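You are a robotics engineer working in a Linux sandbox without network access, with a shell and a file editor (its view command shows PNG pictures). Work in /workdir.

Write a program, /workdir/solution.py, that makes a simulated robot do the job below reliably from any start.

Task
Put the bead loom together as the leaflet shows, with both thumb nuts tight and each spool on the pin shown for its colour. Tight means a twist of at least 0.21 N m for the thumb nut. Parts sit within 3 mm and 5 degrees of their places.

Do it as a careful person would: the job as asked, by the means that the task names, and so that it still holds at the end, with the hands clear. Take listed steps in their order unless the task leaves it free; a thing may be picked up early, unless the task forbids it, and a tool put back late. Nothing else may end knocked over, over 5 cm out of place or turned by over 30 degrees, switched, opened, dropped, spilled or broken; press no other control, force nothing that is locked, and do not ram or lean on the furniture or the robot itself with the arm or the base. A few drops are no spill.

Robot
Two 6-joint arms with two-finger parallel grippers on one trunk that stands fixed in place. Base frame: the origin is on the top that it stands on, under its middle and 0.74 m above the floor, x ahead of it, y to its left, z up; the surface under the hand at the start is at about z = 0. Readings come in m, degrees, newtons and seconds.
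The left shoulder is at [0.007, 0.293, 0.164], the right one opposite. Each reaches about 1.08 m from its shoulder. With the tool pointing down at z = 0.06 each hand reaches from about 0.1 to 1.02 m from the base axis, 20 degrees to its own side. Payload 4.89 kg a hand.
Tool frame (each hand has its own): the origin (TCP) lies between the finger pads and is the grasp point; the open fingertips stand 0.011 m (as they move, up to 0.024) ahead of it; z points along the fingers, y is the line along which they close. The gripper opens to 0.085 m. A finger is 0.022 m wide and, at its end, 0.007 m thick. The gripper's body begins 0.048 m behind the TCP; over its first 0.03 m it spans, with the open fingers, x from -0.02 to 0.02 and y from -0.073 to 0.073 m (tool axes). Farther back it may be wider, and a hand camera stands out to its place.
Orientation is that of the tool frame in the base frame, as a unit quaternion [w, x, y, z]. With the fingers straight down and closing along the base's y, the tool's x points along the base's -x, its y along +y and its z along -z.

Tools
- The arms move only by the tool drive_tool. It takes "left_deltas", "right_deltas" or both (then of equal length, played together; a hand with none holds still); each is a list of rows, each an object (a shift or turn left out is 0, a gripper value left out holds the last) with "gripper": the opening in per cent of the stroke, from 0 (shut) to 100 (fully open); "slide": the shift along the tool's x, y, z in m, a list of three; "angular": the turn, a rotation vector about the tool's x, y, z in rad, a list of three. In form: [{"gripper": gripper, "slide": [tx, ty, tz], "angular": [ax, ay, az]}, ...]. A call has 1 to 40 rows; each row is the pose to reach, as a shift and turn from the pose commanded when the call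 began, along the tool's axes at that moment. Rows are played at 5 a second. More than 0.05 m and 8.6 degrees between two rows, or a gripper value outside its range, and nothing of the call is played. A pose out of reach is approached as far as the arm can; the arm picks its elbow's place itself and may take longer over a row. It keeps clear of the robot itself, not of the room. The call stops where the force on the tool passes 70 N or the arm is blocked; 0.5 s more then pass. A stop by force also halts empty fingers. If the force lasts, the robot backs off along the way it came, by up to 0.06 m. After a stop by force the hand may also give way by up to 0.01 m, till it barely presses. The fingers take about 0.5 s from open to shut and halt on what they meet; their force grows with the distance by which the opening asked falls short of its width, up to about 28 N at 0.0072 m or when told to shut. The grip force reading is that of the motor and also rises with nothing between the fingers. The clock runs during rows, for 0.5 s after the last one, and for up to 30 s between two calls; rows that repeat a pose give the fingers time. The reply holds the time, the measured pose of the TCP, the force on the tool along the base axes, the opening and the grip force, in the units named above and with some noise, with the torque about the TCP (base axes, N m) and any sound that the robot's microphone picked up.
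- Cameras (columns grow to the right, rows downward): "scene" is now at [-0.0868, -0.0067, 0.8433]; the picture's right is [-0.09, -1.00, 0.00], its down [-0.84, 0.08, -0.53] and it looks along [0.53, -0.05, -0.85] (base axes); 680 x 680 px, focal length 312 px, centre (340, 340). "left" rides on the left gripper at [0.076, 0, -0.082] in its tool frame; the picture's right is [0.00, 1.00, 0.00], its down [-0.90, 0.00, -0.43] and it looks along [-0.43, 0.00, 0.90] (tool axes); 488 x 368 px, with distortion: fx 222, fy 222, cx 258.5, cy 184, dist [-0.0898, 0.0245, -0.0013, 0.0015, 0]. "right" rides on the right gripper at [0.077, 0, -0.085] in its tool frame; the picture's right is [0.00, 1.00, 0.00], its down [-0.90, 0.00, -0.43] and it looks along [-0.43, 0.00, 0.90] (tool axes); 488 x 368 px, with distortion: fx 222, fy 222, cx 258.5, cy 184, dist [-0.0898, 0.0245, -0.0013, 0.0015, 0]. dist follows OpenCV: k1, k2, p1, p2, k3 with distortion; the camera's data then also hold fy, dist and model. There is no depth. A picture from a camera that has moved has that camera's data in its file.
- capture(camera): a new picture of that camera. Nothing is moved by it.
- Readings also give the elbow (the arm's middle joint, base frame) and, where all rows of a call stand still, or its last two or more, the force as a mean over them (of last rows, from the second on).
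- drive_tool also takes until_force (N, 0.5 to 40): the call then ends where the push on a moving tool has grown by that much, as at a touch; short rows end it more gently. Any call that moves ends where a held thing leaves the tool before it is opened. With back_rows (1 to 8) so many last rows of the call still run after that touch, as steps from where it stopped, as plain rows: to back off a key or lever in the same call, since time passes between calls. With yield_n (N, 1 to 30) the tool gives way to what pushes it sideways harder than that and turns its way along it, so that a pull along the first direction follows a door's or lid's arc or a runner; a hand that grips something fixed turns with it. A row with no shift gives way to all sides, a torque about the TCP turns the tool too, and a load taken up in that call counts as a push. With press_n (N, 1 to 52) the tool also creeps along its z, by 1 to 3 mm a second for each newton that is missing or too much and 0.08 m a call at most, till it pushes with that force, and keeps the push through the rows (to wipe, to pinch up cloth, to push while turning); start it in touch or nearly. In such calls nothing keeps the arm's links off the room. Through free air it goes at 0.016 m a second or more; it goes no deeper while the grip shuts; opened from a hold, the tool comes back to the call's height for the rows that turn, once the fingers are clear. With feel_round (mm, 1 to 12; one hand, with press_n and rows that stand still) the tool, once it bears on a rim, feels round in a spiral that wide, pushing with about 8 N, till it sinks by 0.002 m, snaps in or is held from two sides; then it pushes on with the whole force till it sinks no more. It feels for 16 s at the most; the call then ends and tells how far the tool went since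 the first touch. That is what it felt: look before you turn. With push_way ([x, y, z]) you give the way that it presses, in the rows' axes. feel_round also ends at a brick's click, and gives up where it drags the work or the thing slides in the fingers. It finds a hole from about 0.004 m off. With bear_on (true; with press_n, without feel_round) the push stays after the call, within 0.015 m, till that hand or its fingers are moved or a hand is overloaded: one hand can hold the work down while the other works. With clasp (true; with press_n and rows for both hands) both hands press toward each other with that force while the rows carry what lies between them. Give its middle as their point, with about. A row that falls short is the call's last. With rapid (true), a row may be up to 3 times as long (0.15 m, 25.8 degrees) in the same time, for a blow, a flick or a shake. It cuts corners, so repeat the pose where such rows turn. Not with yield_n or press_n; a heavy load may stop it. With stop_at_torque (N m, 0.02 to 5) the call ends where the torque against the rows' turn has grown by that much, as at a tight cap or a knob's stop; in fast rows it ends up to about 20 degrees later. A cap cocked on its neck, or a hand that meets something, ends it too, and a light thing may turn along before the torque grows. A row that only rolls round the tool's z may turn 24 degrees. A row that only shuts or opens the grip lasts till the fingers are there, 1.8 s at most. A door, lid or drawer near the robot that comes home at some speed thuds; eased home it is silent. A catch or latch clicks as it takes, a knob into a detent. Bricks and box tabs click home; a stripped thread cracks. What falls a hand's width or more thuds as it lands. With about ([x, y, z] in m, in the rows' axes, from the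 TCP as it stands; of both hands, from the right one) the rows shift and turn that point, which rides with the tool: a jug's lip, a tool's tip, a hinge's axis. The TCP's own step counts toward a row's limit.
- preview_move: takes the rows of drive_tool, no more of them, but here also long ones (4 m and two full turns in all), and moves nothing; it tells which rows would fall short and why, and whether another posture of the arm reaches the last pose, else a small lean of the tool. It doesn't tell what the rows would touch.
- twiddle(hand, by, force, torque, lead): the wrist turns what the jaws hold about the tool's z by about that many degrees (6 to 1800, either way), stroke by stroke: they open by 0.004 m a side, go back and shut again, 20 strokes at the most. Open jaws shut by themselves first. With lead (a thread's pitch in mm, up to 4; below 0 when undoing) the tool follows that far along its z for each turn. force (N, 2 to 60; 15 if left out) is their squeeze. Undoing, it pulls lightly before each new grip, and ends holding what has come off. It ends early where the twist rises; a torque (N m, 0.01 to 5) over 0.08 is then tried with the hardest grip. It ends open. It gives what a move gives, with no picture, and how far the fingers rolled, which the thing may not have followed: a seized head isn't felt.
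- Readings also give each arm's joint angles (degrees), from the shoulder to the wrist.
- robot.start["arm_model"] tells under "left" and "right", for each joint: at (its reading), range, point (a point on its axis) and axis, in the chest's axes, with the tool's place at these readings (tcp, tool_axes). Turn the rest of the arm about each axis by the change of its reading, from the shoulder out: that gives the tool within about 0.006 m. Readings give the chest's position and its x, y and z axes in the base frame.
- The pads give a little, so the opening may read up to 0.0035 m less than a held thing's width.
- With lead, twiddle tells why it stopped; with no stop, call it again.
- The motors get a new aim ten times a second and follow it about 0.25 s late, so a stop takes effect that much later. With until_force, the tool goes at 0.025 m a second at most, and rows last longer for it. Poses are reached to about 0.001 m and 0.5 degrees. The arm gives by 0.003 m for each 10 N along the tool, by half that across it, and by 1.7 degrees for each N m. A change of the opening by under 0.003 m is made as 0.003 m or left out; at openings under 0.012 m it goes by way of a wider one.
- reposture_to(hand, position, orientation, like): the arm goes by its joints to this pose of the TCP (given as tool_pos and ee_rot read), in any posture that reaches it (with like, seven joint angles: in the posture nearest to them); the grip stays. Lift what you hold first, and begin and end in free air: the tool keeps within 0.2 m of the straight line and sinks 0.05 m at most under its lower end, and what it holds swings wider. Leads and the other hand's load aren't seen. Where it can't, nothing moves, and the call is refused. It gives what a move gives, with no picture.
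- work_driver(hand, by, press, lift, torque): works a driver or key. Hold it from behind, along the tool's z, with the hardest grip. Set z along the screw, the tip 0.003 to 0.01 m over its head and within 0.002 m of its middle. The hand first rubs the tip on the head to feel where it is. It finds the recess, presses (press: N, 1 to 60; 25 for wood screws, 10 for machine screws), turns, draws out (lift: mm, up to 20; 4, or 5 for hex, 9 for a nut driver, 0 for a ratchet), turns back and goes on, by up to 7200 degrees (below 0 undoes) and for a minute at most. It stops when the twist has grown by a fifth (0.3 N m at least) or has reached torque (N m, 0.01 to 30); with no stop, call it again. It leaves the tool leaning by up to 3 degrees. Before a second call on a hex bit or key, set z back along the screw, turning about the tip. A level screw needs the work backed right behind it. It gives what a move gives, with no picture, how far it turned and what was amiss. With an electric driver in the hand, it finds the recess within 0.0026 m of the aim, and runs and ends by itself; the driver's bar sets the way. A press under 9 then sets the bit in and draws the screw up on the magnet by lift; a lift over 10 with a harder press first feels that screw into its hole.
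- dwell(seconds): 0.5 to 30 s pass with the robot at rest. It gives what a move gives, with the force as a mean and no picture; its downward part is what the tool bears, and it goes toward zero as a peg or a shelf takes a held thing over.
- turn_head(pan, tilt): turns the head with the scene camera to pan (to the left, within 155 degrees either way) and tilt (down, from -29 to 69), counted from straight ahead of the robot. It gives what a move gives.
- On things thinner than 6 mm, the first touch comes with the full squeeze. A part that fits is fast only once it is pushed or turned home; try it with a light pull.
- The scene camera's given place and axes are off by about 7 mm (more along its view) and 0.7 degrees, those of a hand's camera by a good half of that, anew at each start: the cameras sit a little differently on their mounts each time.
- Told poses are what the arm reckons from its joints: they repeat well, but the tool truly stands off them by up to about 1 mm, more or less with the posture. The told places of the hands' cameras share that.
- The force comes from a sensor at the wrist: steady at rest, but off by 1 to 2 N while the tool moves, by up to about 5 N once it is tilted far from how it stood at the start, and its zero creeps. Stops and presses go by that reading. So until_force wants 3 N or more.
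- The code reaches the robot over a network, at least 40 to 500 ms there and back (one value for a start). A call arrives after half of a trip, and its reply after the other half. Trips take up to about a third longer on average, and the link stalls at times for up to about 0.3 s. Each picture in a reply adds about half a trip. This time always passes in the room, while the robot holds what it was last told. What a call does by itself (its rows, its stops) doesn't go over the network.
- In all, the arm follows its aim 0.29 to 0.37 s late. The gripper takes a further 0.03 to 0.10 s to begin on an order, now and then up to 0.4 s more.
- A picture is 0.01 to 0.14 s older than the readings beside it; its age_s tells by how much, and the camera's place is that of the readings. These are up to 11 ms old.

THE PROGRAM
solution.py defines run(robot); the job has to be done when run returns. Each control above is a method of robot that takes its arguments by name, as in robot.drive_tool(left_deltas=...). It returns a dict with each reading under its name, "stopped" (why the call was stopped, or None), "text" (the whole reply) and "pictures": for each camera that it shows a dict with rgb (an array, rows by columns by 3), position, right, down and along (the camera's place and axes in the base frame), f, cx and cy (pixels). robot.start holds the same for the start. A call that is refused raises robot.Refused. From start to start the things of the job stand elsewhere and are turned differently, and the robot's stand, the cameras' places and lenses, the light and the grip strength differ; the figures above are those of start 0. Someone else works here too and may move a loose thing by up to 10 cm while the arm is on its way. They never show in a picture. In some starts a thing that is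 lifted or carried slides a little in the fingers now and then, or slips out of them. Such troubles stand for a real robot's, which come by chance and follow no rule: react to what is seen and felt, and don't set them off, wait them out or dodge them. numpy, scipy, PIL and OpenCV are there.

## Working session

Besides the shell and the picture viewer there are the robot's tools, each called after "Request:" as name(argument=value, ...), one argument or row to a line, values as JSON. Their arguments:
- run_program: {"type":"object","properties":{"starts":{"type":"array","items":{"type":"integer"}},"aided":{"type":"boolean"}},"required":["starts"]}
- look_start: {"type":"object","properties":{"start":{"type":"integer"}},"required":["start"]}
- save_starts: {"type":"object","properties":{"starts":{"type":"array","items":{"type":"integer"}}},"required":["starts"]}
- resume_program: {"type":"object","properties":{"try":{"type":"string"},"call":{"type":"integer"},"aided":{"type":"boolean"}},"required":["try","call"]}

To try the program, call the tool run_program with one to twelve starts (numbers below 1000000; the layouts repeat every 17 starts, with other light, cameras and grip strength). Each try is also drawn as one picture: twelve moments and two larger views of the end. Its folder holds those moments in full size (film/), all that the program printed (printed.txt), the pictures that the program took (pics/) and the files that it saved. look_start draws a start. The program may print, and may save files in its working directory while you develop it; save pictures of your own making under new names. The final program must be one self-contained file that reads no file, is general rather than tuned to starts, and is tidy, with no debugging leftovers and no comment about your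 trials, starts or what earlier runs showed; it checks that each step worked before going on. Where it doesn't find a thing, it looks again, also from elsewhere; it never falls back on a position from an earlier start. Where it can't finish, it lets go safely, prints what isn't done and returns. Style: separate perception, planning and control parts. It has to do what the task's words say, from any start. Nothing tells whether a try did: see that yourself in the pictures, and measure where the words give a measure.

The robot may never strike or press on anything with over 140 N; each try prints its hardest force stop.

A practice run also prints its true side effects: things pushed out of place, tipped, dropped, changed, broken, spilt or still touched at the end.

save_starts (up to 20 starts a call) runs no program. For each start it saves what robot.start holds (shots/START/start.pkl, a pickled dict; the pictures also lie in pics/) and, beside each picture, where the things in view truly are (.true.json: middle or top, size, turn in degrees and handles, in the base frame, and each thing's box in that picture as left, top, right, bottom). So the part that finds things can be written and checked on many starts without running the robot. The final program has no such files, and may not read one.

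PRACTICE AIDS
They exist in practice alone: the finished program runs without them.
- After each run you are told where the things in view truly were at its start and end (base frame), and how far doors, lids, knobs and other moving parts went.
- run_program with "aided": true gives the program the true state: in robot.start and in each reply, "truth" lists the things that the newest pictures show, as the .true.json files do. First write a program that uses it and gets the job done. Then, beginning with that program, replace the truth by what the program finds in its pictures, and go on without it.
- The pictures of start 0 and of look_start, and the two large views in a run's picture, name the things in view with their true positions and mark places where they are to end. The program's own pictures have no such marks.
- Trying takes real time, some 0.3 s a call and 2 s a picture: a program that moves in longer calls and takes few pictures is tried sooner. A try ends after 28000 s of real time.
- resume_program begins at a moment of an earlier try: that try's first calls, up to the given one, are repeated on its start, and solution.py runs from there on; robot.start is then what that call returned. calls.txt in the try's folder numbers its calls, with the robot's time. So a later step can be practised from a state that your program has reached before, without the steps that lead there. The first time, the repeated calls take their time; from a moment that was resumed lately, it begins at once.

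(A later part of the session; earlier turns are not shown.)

View /tmp/a.png

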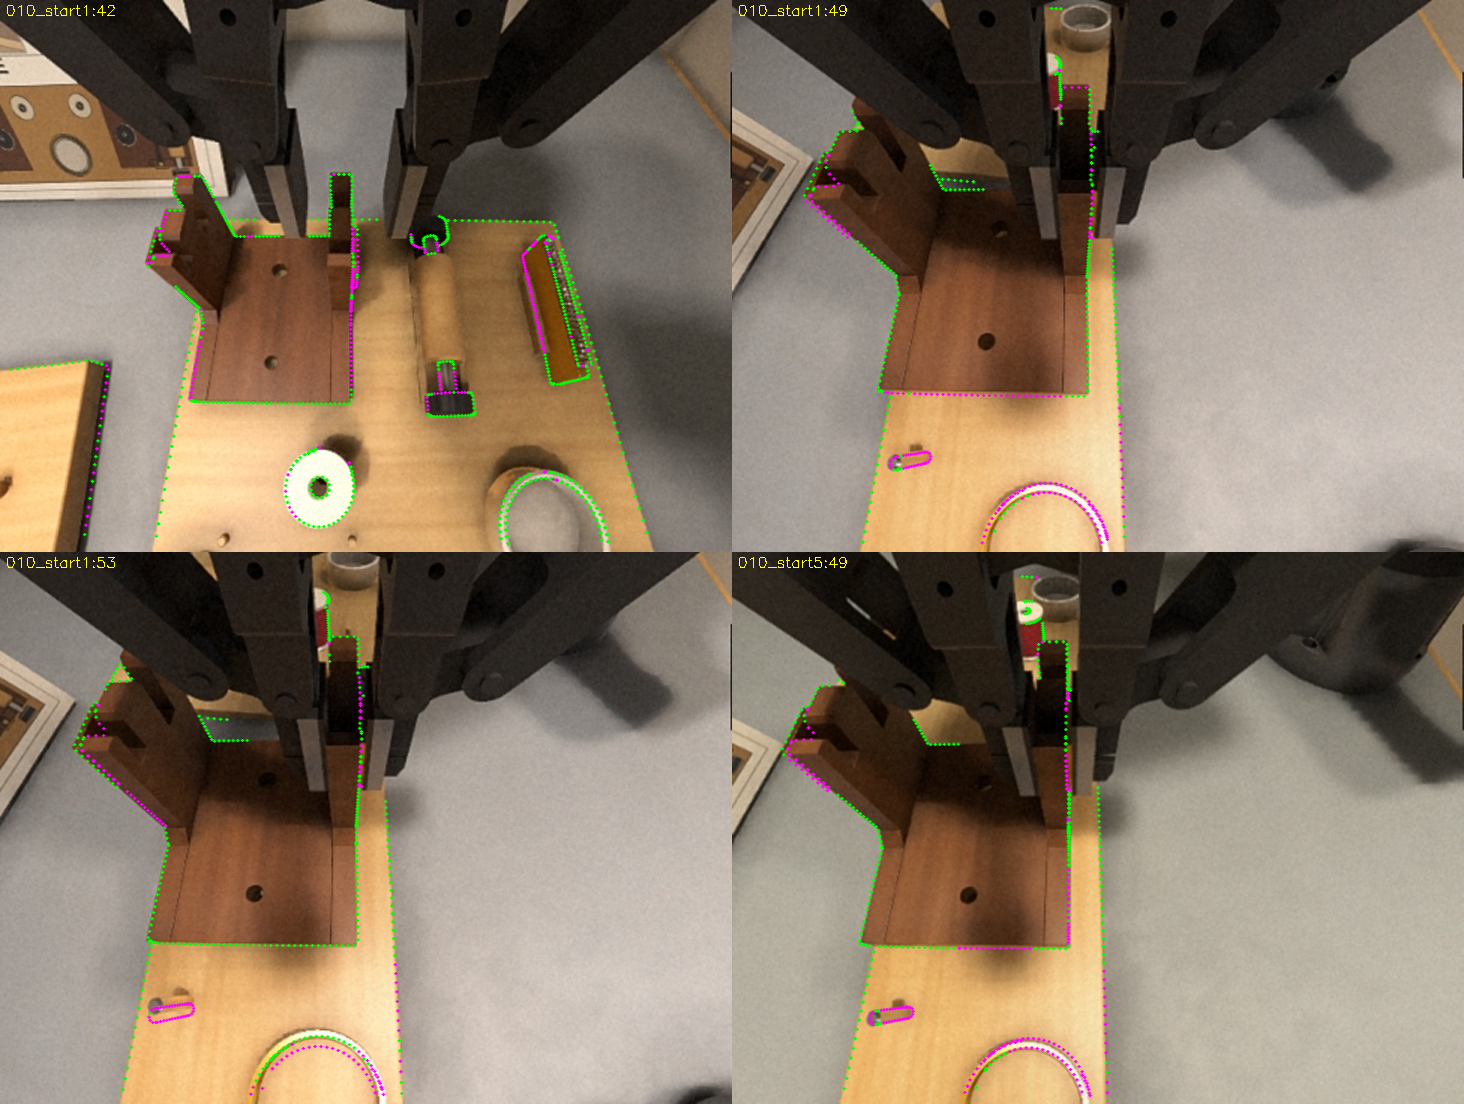

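```bash
cd /workdir; ls; wc -l src/*.py dev/*; cat dev/build.sh; cat src/a_head.py src/b_shapes.py
```

```text
dev
pics
runs
shots
solution.py
src
start0
    96 src/a_head.py
   286 src/b_shapes.py
   223 src/c_vision.py
   355 src/d_search.py
   268 src/e_plan.py
   151 src/f_control.py
   392 src/g_job.py
    41 dev/base.py
     3 dev/build.sh
     0 dev/cal1.pkl
    13 dev/cal1.py
     1 dev/cal1r.pkl
    64 dev/data.py
    23 dev/exp1.py
    54 dev/exp2.py
    20 dev/exp3.py
    23 dev/exp4.py
    44 dev/exp5.py
    19 dev/expcommon.py
   355 dev/gt.pkl
     2 dev/last.sh
    36 dev/lib.py
    22 dev/looks.py
    15 dev/meas1.py
    17 dev/meas2.py
    13 dev/meas3.py
     7 dev/mos.py
     7 dev/see.py
    91 dev/trace.py
  2641 total
#!/bin/bash
# build.sh [extra file appended]
cd /workdir; cat src/*.py $@ > solution.py; python3 -c "import ast;ast.parse(open('/workdir/solution.py').read())" && wc -l solution.py
"""Puts the bead loom together with two arms, guided by the hand cameras and by touch.

The file has five parts: geometry, shapes of the parts, perception, planning, control; the job is at the end.
Lengths are in metres, angles in degrees, and poses are 4 x 4 matrices in the base frame.
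"""
import contextlib
import functools
import itertools
from collections import namedtuple

import cv2
import numpy as np
from scipy.linalg import block_diag
from scipy.spatial.transform import Rotation

MM = 0.001
X, Y, Z = np.eye(3)
SIDES = ("left", "right")


# ======================================================================================================
# Geometry
# ======================================================================================================

def unit(v):
    return v / np.maximum(np.linalg.norm(v, axis=-1, keepdims=True), 1e-12)


def shift(x=0.0, y=0.0, z=0.0):
    pose = np.eye(4)
    pose[:3, 3] = x, y, z
    return pose


def turn(axis, degrees):
    pose = np.eye(4)
    pose[:3, :3] = cv2.Rodrigues(np.radians(degrees) * np.asarray(axis, float))[0]
    return pose


def inverse(pose):
    out = np.eye(4)
    out[:3, :3] = pose[:3, :3].T
    out[:3, 3] = -pose[:3, :3].T @ pose[:3, 3]
    return out


def carry(pose, points):
    return np.asarray(points, float) @ pose[:3, :3].T + pose[:3, 3]


def nudged(pose, step):
    """The pose shifted by step[:3] and turned by the rotation vector step[3:], both in its own axes."""
    change = shift(*step[:3])
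    change[:3, :3] = cv2.Rodrigues(np.asarray(step[3:], float))[0]
    return pose @ change


def difference(start, end):
    """The step that nudges start into end."""
    change = inverse(start) @ end
    return np.r_[change[:3, 3], Rotation.from_matrix(change[:3, :3]).as_rotvec()]


def raised(pose, height):
    return shift(0, 0, height) @ pose


def withdrawn(pose, length):
    """The tool pose moved back along its fingers."""
    return pose @ shift(0, 0, -length)


def distance(a, b):
    return float(np.linalg.norm(a[:3, 3] - b[:3, 3]))


def angle_between(a, b):
    return float(np.degrees(np.arccos(np.clip(unit(a) @ unit(b), -1, 1))))


def heading(v):
    return float(np.degrees(np.arctan2(v[1], v[0])))


def wrap(degrees):
    return (degrees + 180.0) % 360.0 - 180.0


def flat_pose(x, y, z, yaw=0.0):
    return shift(x, y, z) @ turn(Z, yaw)


def hand_pose(point, yaw=0.0, pitch=0.0, roll=0.0):
    """Tool pose with the fingers down. At yaw 0 the camera is on the robot's side; pitch swings the tips away from it."""
    return shift(*point) @ turn(Z, yaw) @ turn(Y, 180.0 - pitch) @ turn(X, roll)


# ======================================================================================================
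# Shapes of the parts, in millimetres, each in its own frame
# ======================================================================================================

# Brightness, yellowness and redness of each material in even light, and how much they scatter.
LOOKS = {"table": ((2.55, 0.05, 0.05), (0.06, 0.035, 0.04)), "pine": ((2.59, 0.39, 0.33), (0.08, 0.09, 0.13)),
         "walnut": ((2.22, 0.40, 0.68), (0.16, 0.09, 0.09)), "brass": ((2.27, 1.05, 0.68), (0.13, 0.28, 0.13)),
         "black": ((2.15, 0.08, 0.14), (0.14, 0.07, 0.08)), "steel": ((2.42, 0.18, 0.22), (0.15, 0.13, 0.12)),
         "cream": ((2.76, 0.11, 0.09), (0.07, 0.07, 0.09)), "china": ((2.61, 0.13, 0.16), (0.13, 0.05, 0.06)),
         "red": ((2.12, 0.12, 1.55), (0.13, 0.12, 0.27)), "blue": ((2.14, -0.27, -0.22), (0.16, 0.16, 0.2)),
         "bore": ((2.20, 0.23, 0.24), (0.2, 0.08, 0.09)), "paper": ((2.72, 0.12, 0.12), (0.2, 0.1, 0.1)),
         "spring": ((2.40, 0.30, 0.30), (0.13, 0.14, 0.1)),
         "rim": ((2.70, 0.13, 0.14), (0.1, 0.06, 0.07)), "glaze": ((2.50, 0.28, 0.26), (0.15, 0.15, 0.14)),
         "robot": ((1.90, 0.07, 0.10), (0.3, 0.1, 0.1))}
MATERIALS = list(LOOKS)
TINTS, SCATTERS = np.array(list(LOOKS.values()), np.float32).transpose(1, 0, 2)
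AXES = {"z": np.eye(3), "y": np.array([X, Z, Y]), "x": np.array([Y, Z, X])}


class Shape:
    """A union of convex solids, with points on its edges and on its round sides."""

    def __init__(self, spacing=2.5):
        self.spacing = spacing
        self.planes, self.materials, self.corners = [], [], []
        self.edge_points, self.edge_tangents = np.zeros((0, 3)), np.zeros((0, 3))
        self.round_sides = np.zeros((0, 7))

    def _solid(self, outline, low, high, axis, material):
        outline = np.asarray(outline, float)
        along = np.roll(outline, -1, 0) - outline
        normals = unit(along[:, ::-1] * (1, -1))
        normals *= np.sign(np.sum(normals * (outline - outline.mean(0)), 1))[:, None]
        planes = np.r_[np.c_[normals, 0 * normals[:, 0], np.sum(normals * outline, 1)], [[0, 0, -1, -low], [0, 0, 1, high]]]
        self.planes.append(np.c_[planes[:, :3] @ AXES[axis], planes[:, 3] * MM])
        self.materials.append(MATERIALS.index(material))
        corners = np.array([[u, v, w] for w in (low, high) for u, v in outline]) @ AXES[axis]
        self.corners.append(corners * MM)
        return corners

    def _edge(self, points, tangents):
        self.edge_points = np.r_[self.edge_points, points * MM]
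        self.edge_tangents = np.r_[self.edge_tangents, np.broadcast_to(unit(tangents), points.shape)]

    def _stations(self, length):
        count = max(1, round(length / self.spacing))
        return (np.arange(count)[:, None] + 0.5) / count

    def prism(self, outline, low, high, material, axis="z", edges=True):
        corners = self._solid(outline, low, high, axis, material)
        n = len(outline)
        for i in range(n if edges else 0):
            for a, b in ((i, (i + 1) % n), (n + i, n + (i + 1) % n), (i, n + i)):
                along = corners[b] - corners[a]
                self._edge(corners[a] + self._stations(np.linalg.norm(along)) * along, along)
        return self

    def box(self, xs, ys, zs, material, edges=True):
        outline = [(xs[0], ys[0]), (xs[1], ys[0]), (xs[1], ys[1]), (xs[0], ys[1])]
        return self.prism(outline, min(zs), max(zs), material, edges=edges)

    def _rims(self, centre, radius, low, high, axis):
        angles = 2 * np.pi * self._stations(max(2 * np.pi * radius, 12 * self.spacing))[:, 0]
        for level in (low, high):
            points = np.c_[centre[0] + radius * np.cos(angles), centre[1] + radius * np.sin(angles), level + 0 * angles]
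            self._edge(points @ AXES[axis], np.c_[-np.sin(angles), np.cos(angles), 0 * angles] @ AXES[axis])
        for station in self._stations(high - low)[:, 0]:
            middle = np.array([*centre, low + station * (high - low)]) @ AXES[axis]
            self.round_sides = np.r_[self.round_sides, [np.r_[middle * MM, AXES[axis][2], radius * MM]]]

    def cylinder(self, centre, radius, low, high, material, axis="z", edges=True):
        count = 8 if radius < 6 else 20
        angles = 2 * np.pi * np.arange(count) / count
        self._solid(np.c_[np.cos(angles), np.sin(angles)] * radius + centre, low, high, axis, material)
        if edges:
            self._rims(centre, radius, low, high, axis)
        return self

    def tube(self, centre, inner, outer, low, high, material, edges=True):
        angles = 2 * np.pi * np.arange(21) / 20
        ways = np.c_[np.cos(angles), np.sin(angles)]
        for a, b in zip(ways, ways[1:]):
            self._solid(np.array([inner * a, outer * a, outer * b, inner * b]) + centre, low, high, "z", material)
        for radius in (outer, inner) if edges else ():
            self._rims(centre, radius, low, high, "z")
        return self

    def skin(self):
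        return np.concatenate([self.edge_points, *self.corners])

    def bounds(self):
        return np.array([self.skin.min(0), self.skin.max(0)])

    def faces(self):
        """The planes of all solids, each with those of its bounding box, and where each solid's planes begin."""
        groups = [np.r_[planes, np.c_[np.eye(3), corners.max(0)], -np.c_[np.eye(3), corners.min(0)]]
                  for planes, corners in zip(self.planes, self.corners)]
        return np.concatenate(groups), np.cumsum([0] + [len(group) for group in groups[:-1]])

    def gap(self, points, limit, radii=0.0):
        """How far, at least, points or balls stay from the shape; limit if they are farther."""
        radii = np.broadcast_to(radii, len(points))
        near = np.max(np.maximum(self.bounds[0] - points, points - self.bounds[1]), 1) - radii < limit
        if not near.any():
            return limit
        planes, firsts = self.faces
        outside = np.maximum.reduceat(planes[:, :3] @ points[near].T - planes[:, 3:], firsts)
        return min(limit, float(np.min(outside - radii[near])))


BED_TOP, BOARD_TOP, PLATE_TOP, CHEEK_TOP = 18, 9, 10, 70.4
STUD_X, STUD_TOP, DOWEL_X, DOWEL_TOP, FRAME_X = 85, 37, 140, 28, 115
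PIN_X, PIN_Y, PIN_TOP, RING_Y, RING_TOP = 38, 36, 48, -24.5, 24
ROLLER_SLOT_X, ROLLER_SLOT_FLOOR, COMB_SLOT_X, COMB_SLOT_FLOOR = 32, 46, 7, 54


def bed_shape():
    shape = Shape(4).box((-171.8, 171.8), (-59.8, 59.8), (0.7, BED_TOP), "pine")
    shape.spacing = 2.5
    for end in (-1, 1):
        shape.cylinder((end * STUD_X, 0), 3, BED_TOP, STUD_TOP - 1.5, "steel")
        shape.cylinder((end * DOWEL_X, 0), 3.75, BED_TOP, DOWEL_TOP, "pine", edges=False)
        shape.cylinder((end * PIN_X, PIN_Y), 2.5, BED_TOP, PIN_TOP - 1, "steel")
    return shape.tube((0, RING_Y), 25, 28, BED_TOP, RING_TOP, "brass")


def board_shape():
    return Shape(5).box((-120, 120), (-110, 110), (0, BOARD_TOP), "pine")


def frame_shape():
    """The cheeks are at the +x end."""
    shape = Shape().box((-50, 50), (-42, 42), (0.8, PLATE_TOP), "walnut")
    for side in (-1, 1):
        low, high = sorted((32 * side, 42 * side))
        for outline in ([(-9, 10), (-2, 10), (-2, 17)], [(-2, 10), (50, 10), (50, 46.5), (-2, 46.5)],
                        [(-2, 46.5), (27.3, 46.5), (27.3, 54.5), (-2, 54.5)],
                        [(-2, 54.5), (3.7, 54.5), (3.7, 68.4), (2.5, CHEEK_TOP), (-2, CHEEK_TOP)],
                        [(10.3, 54.5), (27.3, 54.5), (27.3, 68.4), (26, CHEEK_TOP), (12, CHEEK_TOP), (10.3, 68.4)],
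                        [(36.8, 46.5), (50, 46.5), (50, 66.3), (46, CHEEK_TOP), (38, CHEEK_TOP), (36.8, 68.4)]):
            shape.prism(outline, low, high, "walnut", "y")
        shape.box((-2, 16.5), (42 * side, 44 * side), (47, CHEEK_TOP), "brass")
    return shape


def nut_shape():
    return Shape(2).cylinder((0, 0), 13.6, 6, 16, "black").cylinder((0, 0), 9.8, 0, 6, "black")


def roller_shape():
    """The axle runs along y through the origin."""
    shape = Shape(2).cylinder((0, 0), 11, -30.5, 30.5, "pine", "y")
    for low, high in ((-47, -30.5), (30.5, 47)):
        shape.cylinder((0, 0), 4, low, high, "steel", "y")
    for low, high in ((-57, -47), (47, 57)):
        shape.cylinder((0, 0), 11.5, low, high, "black", "y")
    return shape


def comb_shape():
    shape = Shape(2).box((-2.5, 2.5), (-41.5, 41.5), (0, 26), "brass")
    return shape.cylinder((0, 28.5), 2.9, -36, 36, "spring", "y")


def spool_shape(colour):
    """The bore runs along z through the origin."""
    shape = Shape(2).cylinder((0, 0), 12.9, -16, 16, colour)
    for end in (-1, 1):
        shape.cylinder((0, 0), 13.8, *sorted((16 * end, 18 * end)), "cream")
        shape.cylinder((0, 0), 3.8, *sorted((18 * end, 18.05 * end)), "bore")
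    return shape


def dish_shape():
    shape = Shape().tube((0, 0), 21.2, 23.9, 19.6, 20, "rim").cylinder((0, 0), 23.9, 0, 0.4, "rim")
    shape.tube((0, 0), 21.3, 22.5, 0.4, 19.6, "china", edges=False).tube((0, 0), 22.5, 23.8, 0.4, 19.6, "glaze", edges=False)
    return shape.cylinder((0, 0), 21.5, 0.4, 3, "china", edges=False)


def leaflet_shape():
    """The origin is the middle of the front foot; the printed face looks towards -x and leans back by 30 degrees."""
    return Shape(8).prism([(0, 6.5), (4, 0), (193, 0), (149.5, 265)], -210, 210, "paper", "y")


def tip_reach(opening):
    """How far the fingertips stand ahead of the tool's origin."""
    sine = (opening / 2 - 0.0057) / 0.0575
    return 0.011 + 0.0575 * (np.sqrt(1 - sine ** 2) - 0.765)


@functools.lru_cache(maxsize=None)
def hand_shape(opening):
    """The gripper and its camera in the tool frame, for an opening in whole millimetres."""
    half, tip = opening / 2, tip_reach(opening * MM) / MM
    swing = (42.6 - half) / 42.6
    shape = Shape(4)
    for side in (-1, 1):
        for width, outline in (
                (11, [(half, tip), (half + 7, tip), (half + 7, tip - 38), (half, tip - 38)]),
                (8, [(half + 7, tip - 4), (half + 12, tip - 7), (half + 27, tip - 45), (half + 7, tip - 45)]),
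                (19.5, [(half + 1, tip - 41), (half + 13, tip - 40), (half + 16, tip - 48), (20, -85), (6, -80)]),
                (13.5, [(half + 10, tip - 44), (half + 29, tip - 45), (half + 33, tip - 50),
                        (73 - 7 * swing, -88 + 14 * swing), (28, -92)])):
            shape.prism([(side * y, z) for y, z in outline], -width, width, "robot", "x")
    shape.spacing = 8
    shape.cylinder((0, 0), 40, -200, -66, "robot").box((-55, -35), (-15, 15), (-130, -90), "robot")
    return shape.box((35, 102), (-16, 16), (-125, -92), "robot")


def shoulder_shape():
    """An arm's base; its shoulder stands out along +y."""
    return Shape(50).cylinder((0, 0), 78, 0, 230, "robot").cylinder((0, 164), 68, 0, 210, "robot", "y")


SHAPES = {"bed": bed_shape(), "board": board_shape(), "frame": frame_shape(), "nut": nut_shape(),
          "roller": roller_shape(), "comb": comb_shape(), "red": spool_shape("red"), "blue": spool_shape("blue"),
          "dish": dish_shape(), "leaflet": leaflet_shape(), "shoulder": shoulder_shape(),
          "rails": Shape(4).box((-7, 7), (-24, 24), (0, 8), "pine")}


class Body:
    """A shape at a pose."""

    def __init__(self, kind, pose, shape=None):
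        self.kind, self.pose, self.shape = kind, pose, shape or SHAPES[kind]

    @property
    def middle(self):
        return carry(self.pose, self.shape.bounds.mean(0))

    @property
    def radius(self):
        return np.linalg.norm(self.shape.bounds[1] - self.shape.bounds[0]) / 2

    @property
    def bottom(self):
        return carry(self.pose, self.shape.skin)[:, 2].min()

    def moved(self, pose):
        return Body(self.kind, pose, self.shape)

    def gap(self, other, limit):
        """How far, at least, two bodies stay apart; limit if they are farther."""
        if np.linalg.norm(self.middle - other.middle) > self.radius + other.radius + limit:
            return limit
        relative = inverse(self.pose) @ other.pose
        limit = self.shape.gap(carry(relative, other.shape.skin), limit)
        return other.shape.gap(carry(inverse(relative), self.shape.skin), limit)


def hand_at(pose, opening):
    return Body("hand", pose, hand_shape(round(opening / MM)))


def spins(axis, step):
    return [turn(axis, angle) for angle in range(0, 360, step)]


def rest(up, yaw_span, doubt):
    """A way to lie: the turn that brings a direction of the part upward, the yaws that differ, and how unusual it is."""
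    return Rest(turn(unit(np.cross(up, Z) + 1e-9 * X), angle_between(np.array(up, float), Z)), yaw_span, doubt)


Rest = namedtuple("Rest", "turn yaw_span doubt")
SPOOL_RESTS = [rest(Z, 0, 0), rest(X, 180, 0.05)]
RESTS = {"frame": [rest(Z, 360, 0)] + [rest(up, 360, 0.1) for up in (X, Y, -Y, -Z)],
         "nut": [rest(Z, 0, 0), rest(-Z, 0, 0.05)] + [rest((1, 0, up), 360, 0.1) for up in (1.5, 0.5, 0, -0.5)],
         "roller": [rest(Z, 360, 0)], "comb": [rest(Z, 180, 0), rest(X, 360, 0.1)],
         "red": SPOOL_RESTS, "blue": SPOOL_RESTS, "dish": [rest(Z, 0, 0), rest(-Z, 0, 0.1), rest(X, 360, 0.1)]}
SPOOL_SYMMETRIES = [spin @ flip for spin in spins(Z, 15) for flip in spins(X, 180)]
SYMMETRIES = {"frame": spins(Z, 360), "comb": spins(Z, 180), "nut": spins(Z, 15), "dish": spins(Z, 15),
              "roller": [spin @ flip for spin in spins(Y, 15) for flip in spins(Z, 180)],
              "red": SPOOL_SYMMETRIES, "blue": SPOOL_SYMMETRIES}


def misfit(body, pose):
    """By what distance and angle a part misses a pose, leaving aside the turns under which it looks the same."""
    axes = {"frame": [X, Z], "comb": [X, Z], "roller": [Y]}.get(body.kind, [Z])
    changes = inverse(body.pose) @ pose @ np.array(SYMMETRIES[body.kind])
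    cosine = np.min([axis @ changes[:, :3, :3] @ axis for axis in axes], 0).max()
    return float(np.linalg.norm(body.middle - body.moved(pose).middle)), float(np.degrees(np.arccos(min(cosine, 1))))
```

```bash
cd /workdir; cat src/c_vision.py
```

```text
# ======================================================================================================
# Perception: cameras, and fitting shapes to the edges in their pictures
# ======================================================================================================

FAR = 50.0


class Mount:
    """How a camera truly sits, as a correction to its told pose."""

    def __init__(self):
        self.correction = np.eye(4)


class View:
    """One picture and the camera that took it."""

    def __init__(self, picture, mount, blockers=()):
        self.image = np.asarray(picture["rgb"], np.float32)
        self.told = shift(*picture["position"])
        u, _, vt = np.linalg.svd(np.array([picture["right"], picture["down"], picture["along"]], float).T)
        self.told[:3, :3] = u @ vt
        self.focal = np.array([picture["f"], picture.get("fy", picture["f"])], float)
        self.centre = np.array([picture["cx"], picture["cy"]], float) - 0.5
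        self.lens = np.array(picture.get("dist", np.zeros(5)), float)
        self.mount, self.blockers = mount, list(blockers)

    @property
    def pose(self):
        return self.told @ self.mount.correction

    def pixels_of(self, seen):
        """Pixels of points that are given in the camera's own axes."""
        depth = np.maximum(seen[..., 2], 1e-3)
        x, y = seen[..., 0] / depth, seen[..., 1] / depth
        k1, k2, p1, p2, k3 = self.lens
        r2 = np.minimum(x * x + y * y, 9.0)
        gain = 1 + r2 * (k1 + r2 * (k2 + r2 * k3))
        bent = np.stack([x * gain + 2 * p1 * x * y + p2 * (r2 + 2 * x * x),
                         y * gain + p1 * (r2 + 2 * y * y) + 2 * p2 * x * y], -1)
        return bent * self.focal + self.centre

    def project(self, points):
        return self.pixels_of(carry(inverse(self.pose), points))

    def rays(self, pixels):
        matrix = np.array([[self.focal[0], 0, self.centre[0]], [0, self.focal[1], self.centre[1]], [0, 0, 1]])
        plain = cv2.undistortPoints(np.asarray(pixels, float).reshape(-1, 1, 2), matrix, self.lens)[:, 0]
        return unit(np.c_[plain, np.ones(len(plain))]) @ self.pose[:3, :3].T

    def contains(self, pixels, margin=3):
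        height, width = self.image.shape[:2]
        return np.all((pixels >= margin) & (pixels < np.array([width, height]) - margin - 1), -1)


def sample(image, pixels):
    """The image's values at a two-dimensional array of pixels."""
    pixels = pixels.astype(np.float32)
    return cv2.remap(image, pixels[..., 0], pixels[..., 1], cv2.INTER_LINEAR, borderMode=cv2.BORDER_REPLICATE)


def tint(rgb):
    """Brightness, yellowness and redness; the last two hardly change in a shadow."""
    r, g, b = np.moveaxis(np.log(np.maximum(np.asarray(rgb, np.float32), 0) + 12), -1, 0)
    return np.stack([0.17 * (r + g + b), g - b, 1.6 * (r - g)], -1)


def cast(origin, rays, bodies):
    """Where rays first meet a body or the table: range, material and index of the body (-1 for the table)."""
    reach = np.where(rays[:, 2] < -1e-3, -origin[2] / np.minimum(rays[:, 2], -1e-3), FAR)
    material, owner = np.zeros(len(rays), int), np.full(len(rays), -1)
    for index, body in enumerate(bodies):
        start, ways = carry(inverse(body.pose), origin), rays @ body.pose[:3, :3]
        middle = body.shape.bounds.mean(0)
        near = np.flatnonzero(np.sum((middle - start) ** 2) - (ways @ (middle - start)) ** 2 < body.radius ** 2)
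        if not len(near):
            continue
        planes = np.concatenate(body.shape.planes)
        firsts = np.cumsum([0] + [len(p) for p in body.shape.planes[:-1]])
        slope = (planes[:, :3] @ ways[near].T).astype(np.float32)
        slope[np.abs(slope) < 1e-7] = 1e-7
        crossing = (planes[:, 3] - planes[:, :3] @ start).astype(np.float32)[:, None] / slope
        enter = np.maximum.reduceat(np.where(slope < 0, crossing, -FAR), firsts)
        leave = np.minimum.reduceat(np.where(slope > 0, crossing, FAR), firsts)
        enter[(enter > leave) | (enter < 0)] = FAR
        solid, hit = enter.argmin(0), enter.min(0)
        closer = hit < reach[near]
        near = near[closer]
        reach[near], material[near], owner[near] = hit[closer], np.array(body.shape.materials)[solid[closer]], index
    return reach, material, owner


class Outline:
    """The points of a body at which a view should show a change of material, and the edges found near them."""

    def __init__(self, view, body, others):
        self.view, self.body = view, body
        eye = view.pose[:3, 3]
        points, tangents = self._candidates(carry(inverse(body.pose), eye))
        world = carry(body.pose, points)
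        pixels = view.project(world)
        along = view.project(world + 0.5 * MM * tangents @ body.pose[:3, :3].T) - pixels
        span = np.linalg.norm(world - eye, axis=1)
        keep = view.contains(pixels, 5) & (np.linalg.norm(along, axis=1) > 0.15 * MM * view.focal[0] / span)
        bodies = [body] + [b for b in others if b is not body] + view.blockers
        if keep.any():
            keep[keep] = cast(eye, unit(world[keep] - eye), bodies)[0] > span[keep] - 1.0 * MM
        self.points, self.normals = points[keep], unit(along[keep][:, ::-1] * (1, -1))
        self.contrast, self.sides = np.zeros((0, 3)), np.zeros((0, 2), int)
        if keep.any():
            self._choose(pixels[keep], bodies)
        self.found, self.quality = np.zeros((len(self.points), 2)), np.zeros(len(self.points))

    def _candidates(self, eye):
        shape = self.body.shape
        middles, axes, radii = shape.round_sides[:, :3], shape.round_sides[:, 3:6], shape.round_sides[:, 6:]
        toward = eye - middles
        toward -= axes * np.sum(toward * axes, 1, keepdims=True)
        cosine = np.minimum(radii / np.maximum(np.linalg.norm(toward, axis=1, keepdims=True), 1e-9), 1)
        ahead, aside = radii * cosine * unit(toward), radii * np.sqrt(1 - cosine ** 2) * np.cross(axes, unit(toward))
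        return (np.r_[shape.edge_points, middles + ahead + aside, middles + ahead - aside],
                np.r_[shape.edge_tangents, axes, axes])

    def _choose(self, pixels, bodies):
        offsets = np.array([-2.2, -0.7, 0.7, 2.2])
        rays = self.view.rays(pixels[:, None] + offsets[:, None] * self.normals[:, None])
        _, material, owner = (a.reshape(-1, 4) for a in cast(self.view.pose[:3, 3], rays, bodies))
        robot, glaze, rim = (np.any(material == MATERIALS.index(name), 1) for name in ("robot", "glaze", "rim"))
        keep = ((material[:, 0] == material[:, 1]) & (material[:, 2] == material[:, 3]) & (material[:, 1] != material[:, 2])
                & np.any(owner[:, 1:3] == 0, 1) & ~robot & (rim | ~glaze))
        self.points, self.normals, self.sides = self.points[keep], self.normals[keep], material[keep, 1:3]
        self.contrast = TINTS[self.sides[:, 1]] - TINTS[self.sides[:, 0]]

    def search(self, reach):
        """Finds, within reach pixels of each point, the edge that best has the expected contrast."""
        if not len(self.points):
            return
        pixels = self.view.project(carry(self.body.pose, self.points))
        steps = np.arange(-2 * np.ceil(reach) - 4, 2 * np.ceil(reach) + 5) / 2
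        line = pixels[:, None] + steps[:, None] * self.normals[:, None]
        sideways = (self.normals[:, ::-1] * (1, -1))[:, None]
        profile = sum(sample(self.view.image, line + k * sideways) for k in (-1, 0, 1)) / 3
        slope = np.linalg.norm(profile[:, 4:] + profile[:, 3:-1] - profile[:, 1:-3] - profile[:, :-4], axis=2)[:, 1:-1]
        change = tint(profile[:, 6:]) - tint(profile[:, :-6])
        size = np.linalg.norm(self.contrast, axis=1)[:, None]
        agreement = np.einsum("nsc,nc->ns", change, self.contrast) / size
        quality = (np.clip(agreement / np.maximum(np.linalg.norm(change, axis=2), 1e-6), 0, 1) ** 2
                   * np.clip(agreement / (0.35 * size + 0.05), 0, 1))[:, 1:-1]
        before, at, after = slope[:, :-2], slope[:, 1:-1], slope[:, 2:]
        steps = steps[4:-4]
        quality *= (at >= before) & (at > after)
        best = np.argmax(quality * np.sqrt(at) * np.exp(-(steps / reach) ** 2), 1)
        pick = np.arange(len(best)), best
        fraction = (before[pick] - after[pick]) / np.minimum(2 * (before[pick] - 2 * at[pick] + after[pick]), -1e-6)
        self.found = pixels + (steps[best] + 0.5 * np.clip(fraction, -0.5, 0.5))[:, None] * self.normals
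        self.quality = quality[pick]

    def misses(self):
        return np.sum((self.view.project(carry(self.body.pose, self.points)) - self.found) * self.normals, 1)

    def slopes(self):
        """How the misses change with a nudge of the body and with a nudge of the camera."""
        to_camera = inverse(self.view.pose) @ self.body.pose
        seen = carry(to_camera, self.points)
        here = self.view.pixels_of(seen)
        pull = np.stack([np.sum((self.view.pixels_of(seen + 1e-5 * e) - here) * self.normals, 1) for e in np.eye(3)], 1) / 1e-5
        own = pull @ to_camera[:3, :3]
        return np.c_[own, np.cross(self.points, own)], -np.c_[pull, np.cross(seen, pull)]


def spread(mm, degrees):
    """How far a pose may be off, along and about three axes."""
    return np.r_[np.broadcast_to(mm, 3) * MM, np.radians(np.broadcast_to(degrees, 3))]


def loosened(body, widths, pivot=None):
    """A body with the weight of its present pose in a fit; widths is a spread in the axes of pivot, else of the base."""
    relative = inverse(shift(*body.middle) if pivot is None else pivot) @ body.pose
    rotation = relative[:3, :3]
    change = np.block([[rotation, np.cross(relative[:3, 3], rotation.T).T], [np.zeros((3, 3)), rotation]]) / widths[:, None]
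    return body, change.T @ change


def fit(views, loose, others=(), mounts=(), reaches=(6, 4, 2.5, 1.5, 1.5)):
    """Moves loosened bodies and camera mounts till the bodies' outlines lie on the pictures' edges.

    Returns the outlines of the last round.
    """
    unknowns = [(body, "pose", body.pose, weight) for body, weight in loose]
    unknowns += [(mount, "correction", np.eye(4), np.diag(spread((4, 4, 8), 0.6) ** -2)) for mount in mounts]
    slot = {id(u[0]): np.arange(6 * i, 6 * i + 6) for i, u in enumerate(unknowns)}
    stiffness = block_diag(*(u[3] for u in unknowns))
    scene = [body for body, _ in loose] + [b for b in others if id(b) not in slot]
    outlines = []
    for number, reach in enumerate(reaches):
        if number % 2 == 0:
            outlines = [o for o in (Outline(v, b, scene) for v in views for b, _ in loose) if len(o.points)]
        for outline in outlines:
            outline.search(reach)
        for _ in range(4):
            normal = stiffness.copy()
            gradient = stiffness @ np.concatenate([difference(prior, getattr(thing, name)) for thing, name, prior, _ in unknowns])
            for outline in outlines:
                misses, (slopes, by_camera) = outline.misses(), outline.slopes()
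                weights = outline.quality / (1 + (misses / (0.4 * reach)) ** 2) ** 2
                columns = slot[id(outline.body)]
                if id(outline.view.mount) in slot:
                    slopes, columns = np.c_[slopes, by_camera], np.r_[columns, slot[id(outline.view.mount)]]
                normal[np.ix_(columns, columns)] += slopes.T @ (weights[:, None] * slopes)
                gradient[columns] += slopes.T @ (weights * misses)
            step = -np.linalg.solve(normal, gradient)
            for thing, name, _, _ in unknowns:
                setattr(thing, name, nudged(getattr(thing, name), step[slot[id(thing)]]))
    return outlines


def support(outlines):
    """The share of the outline that lies on edges of the right contrast, and how many points were in sight."""
    scores = [np.minimum(1, 1.6 * o.quality) * (np.abs(o.misses()) < 1.3) for o in outlines]
    count = sum(map(len, scores))
    return (float(np.concatenate(scores).mean()) if count else 0.0), count
```

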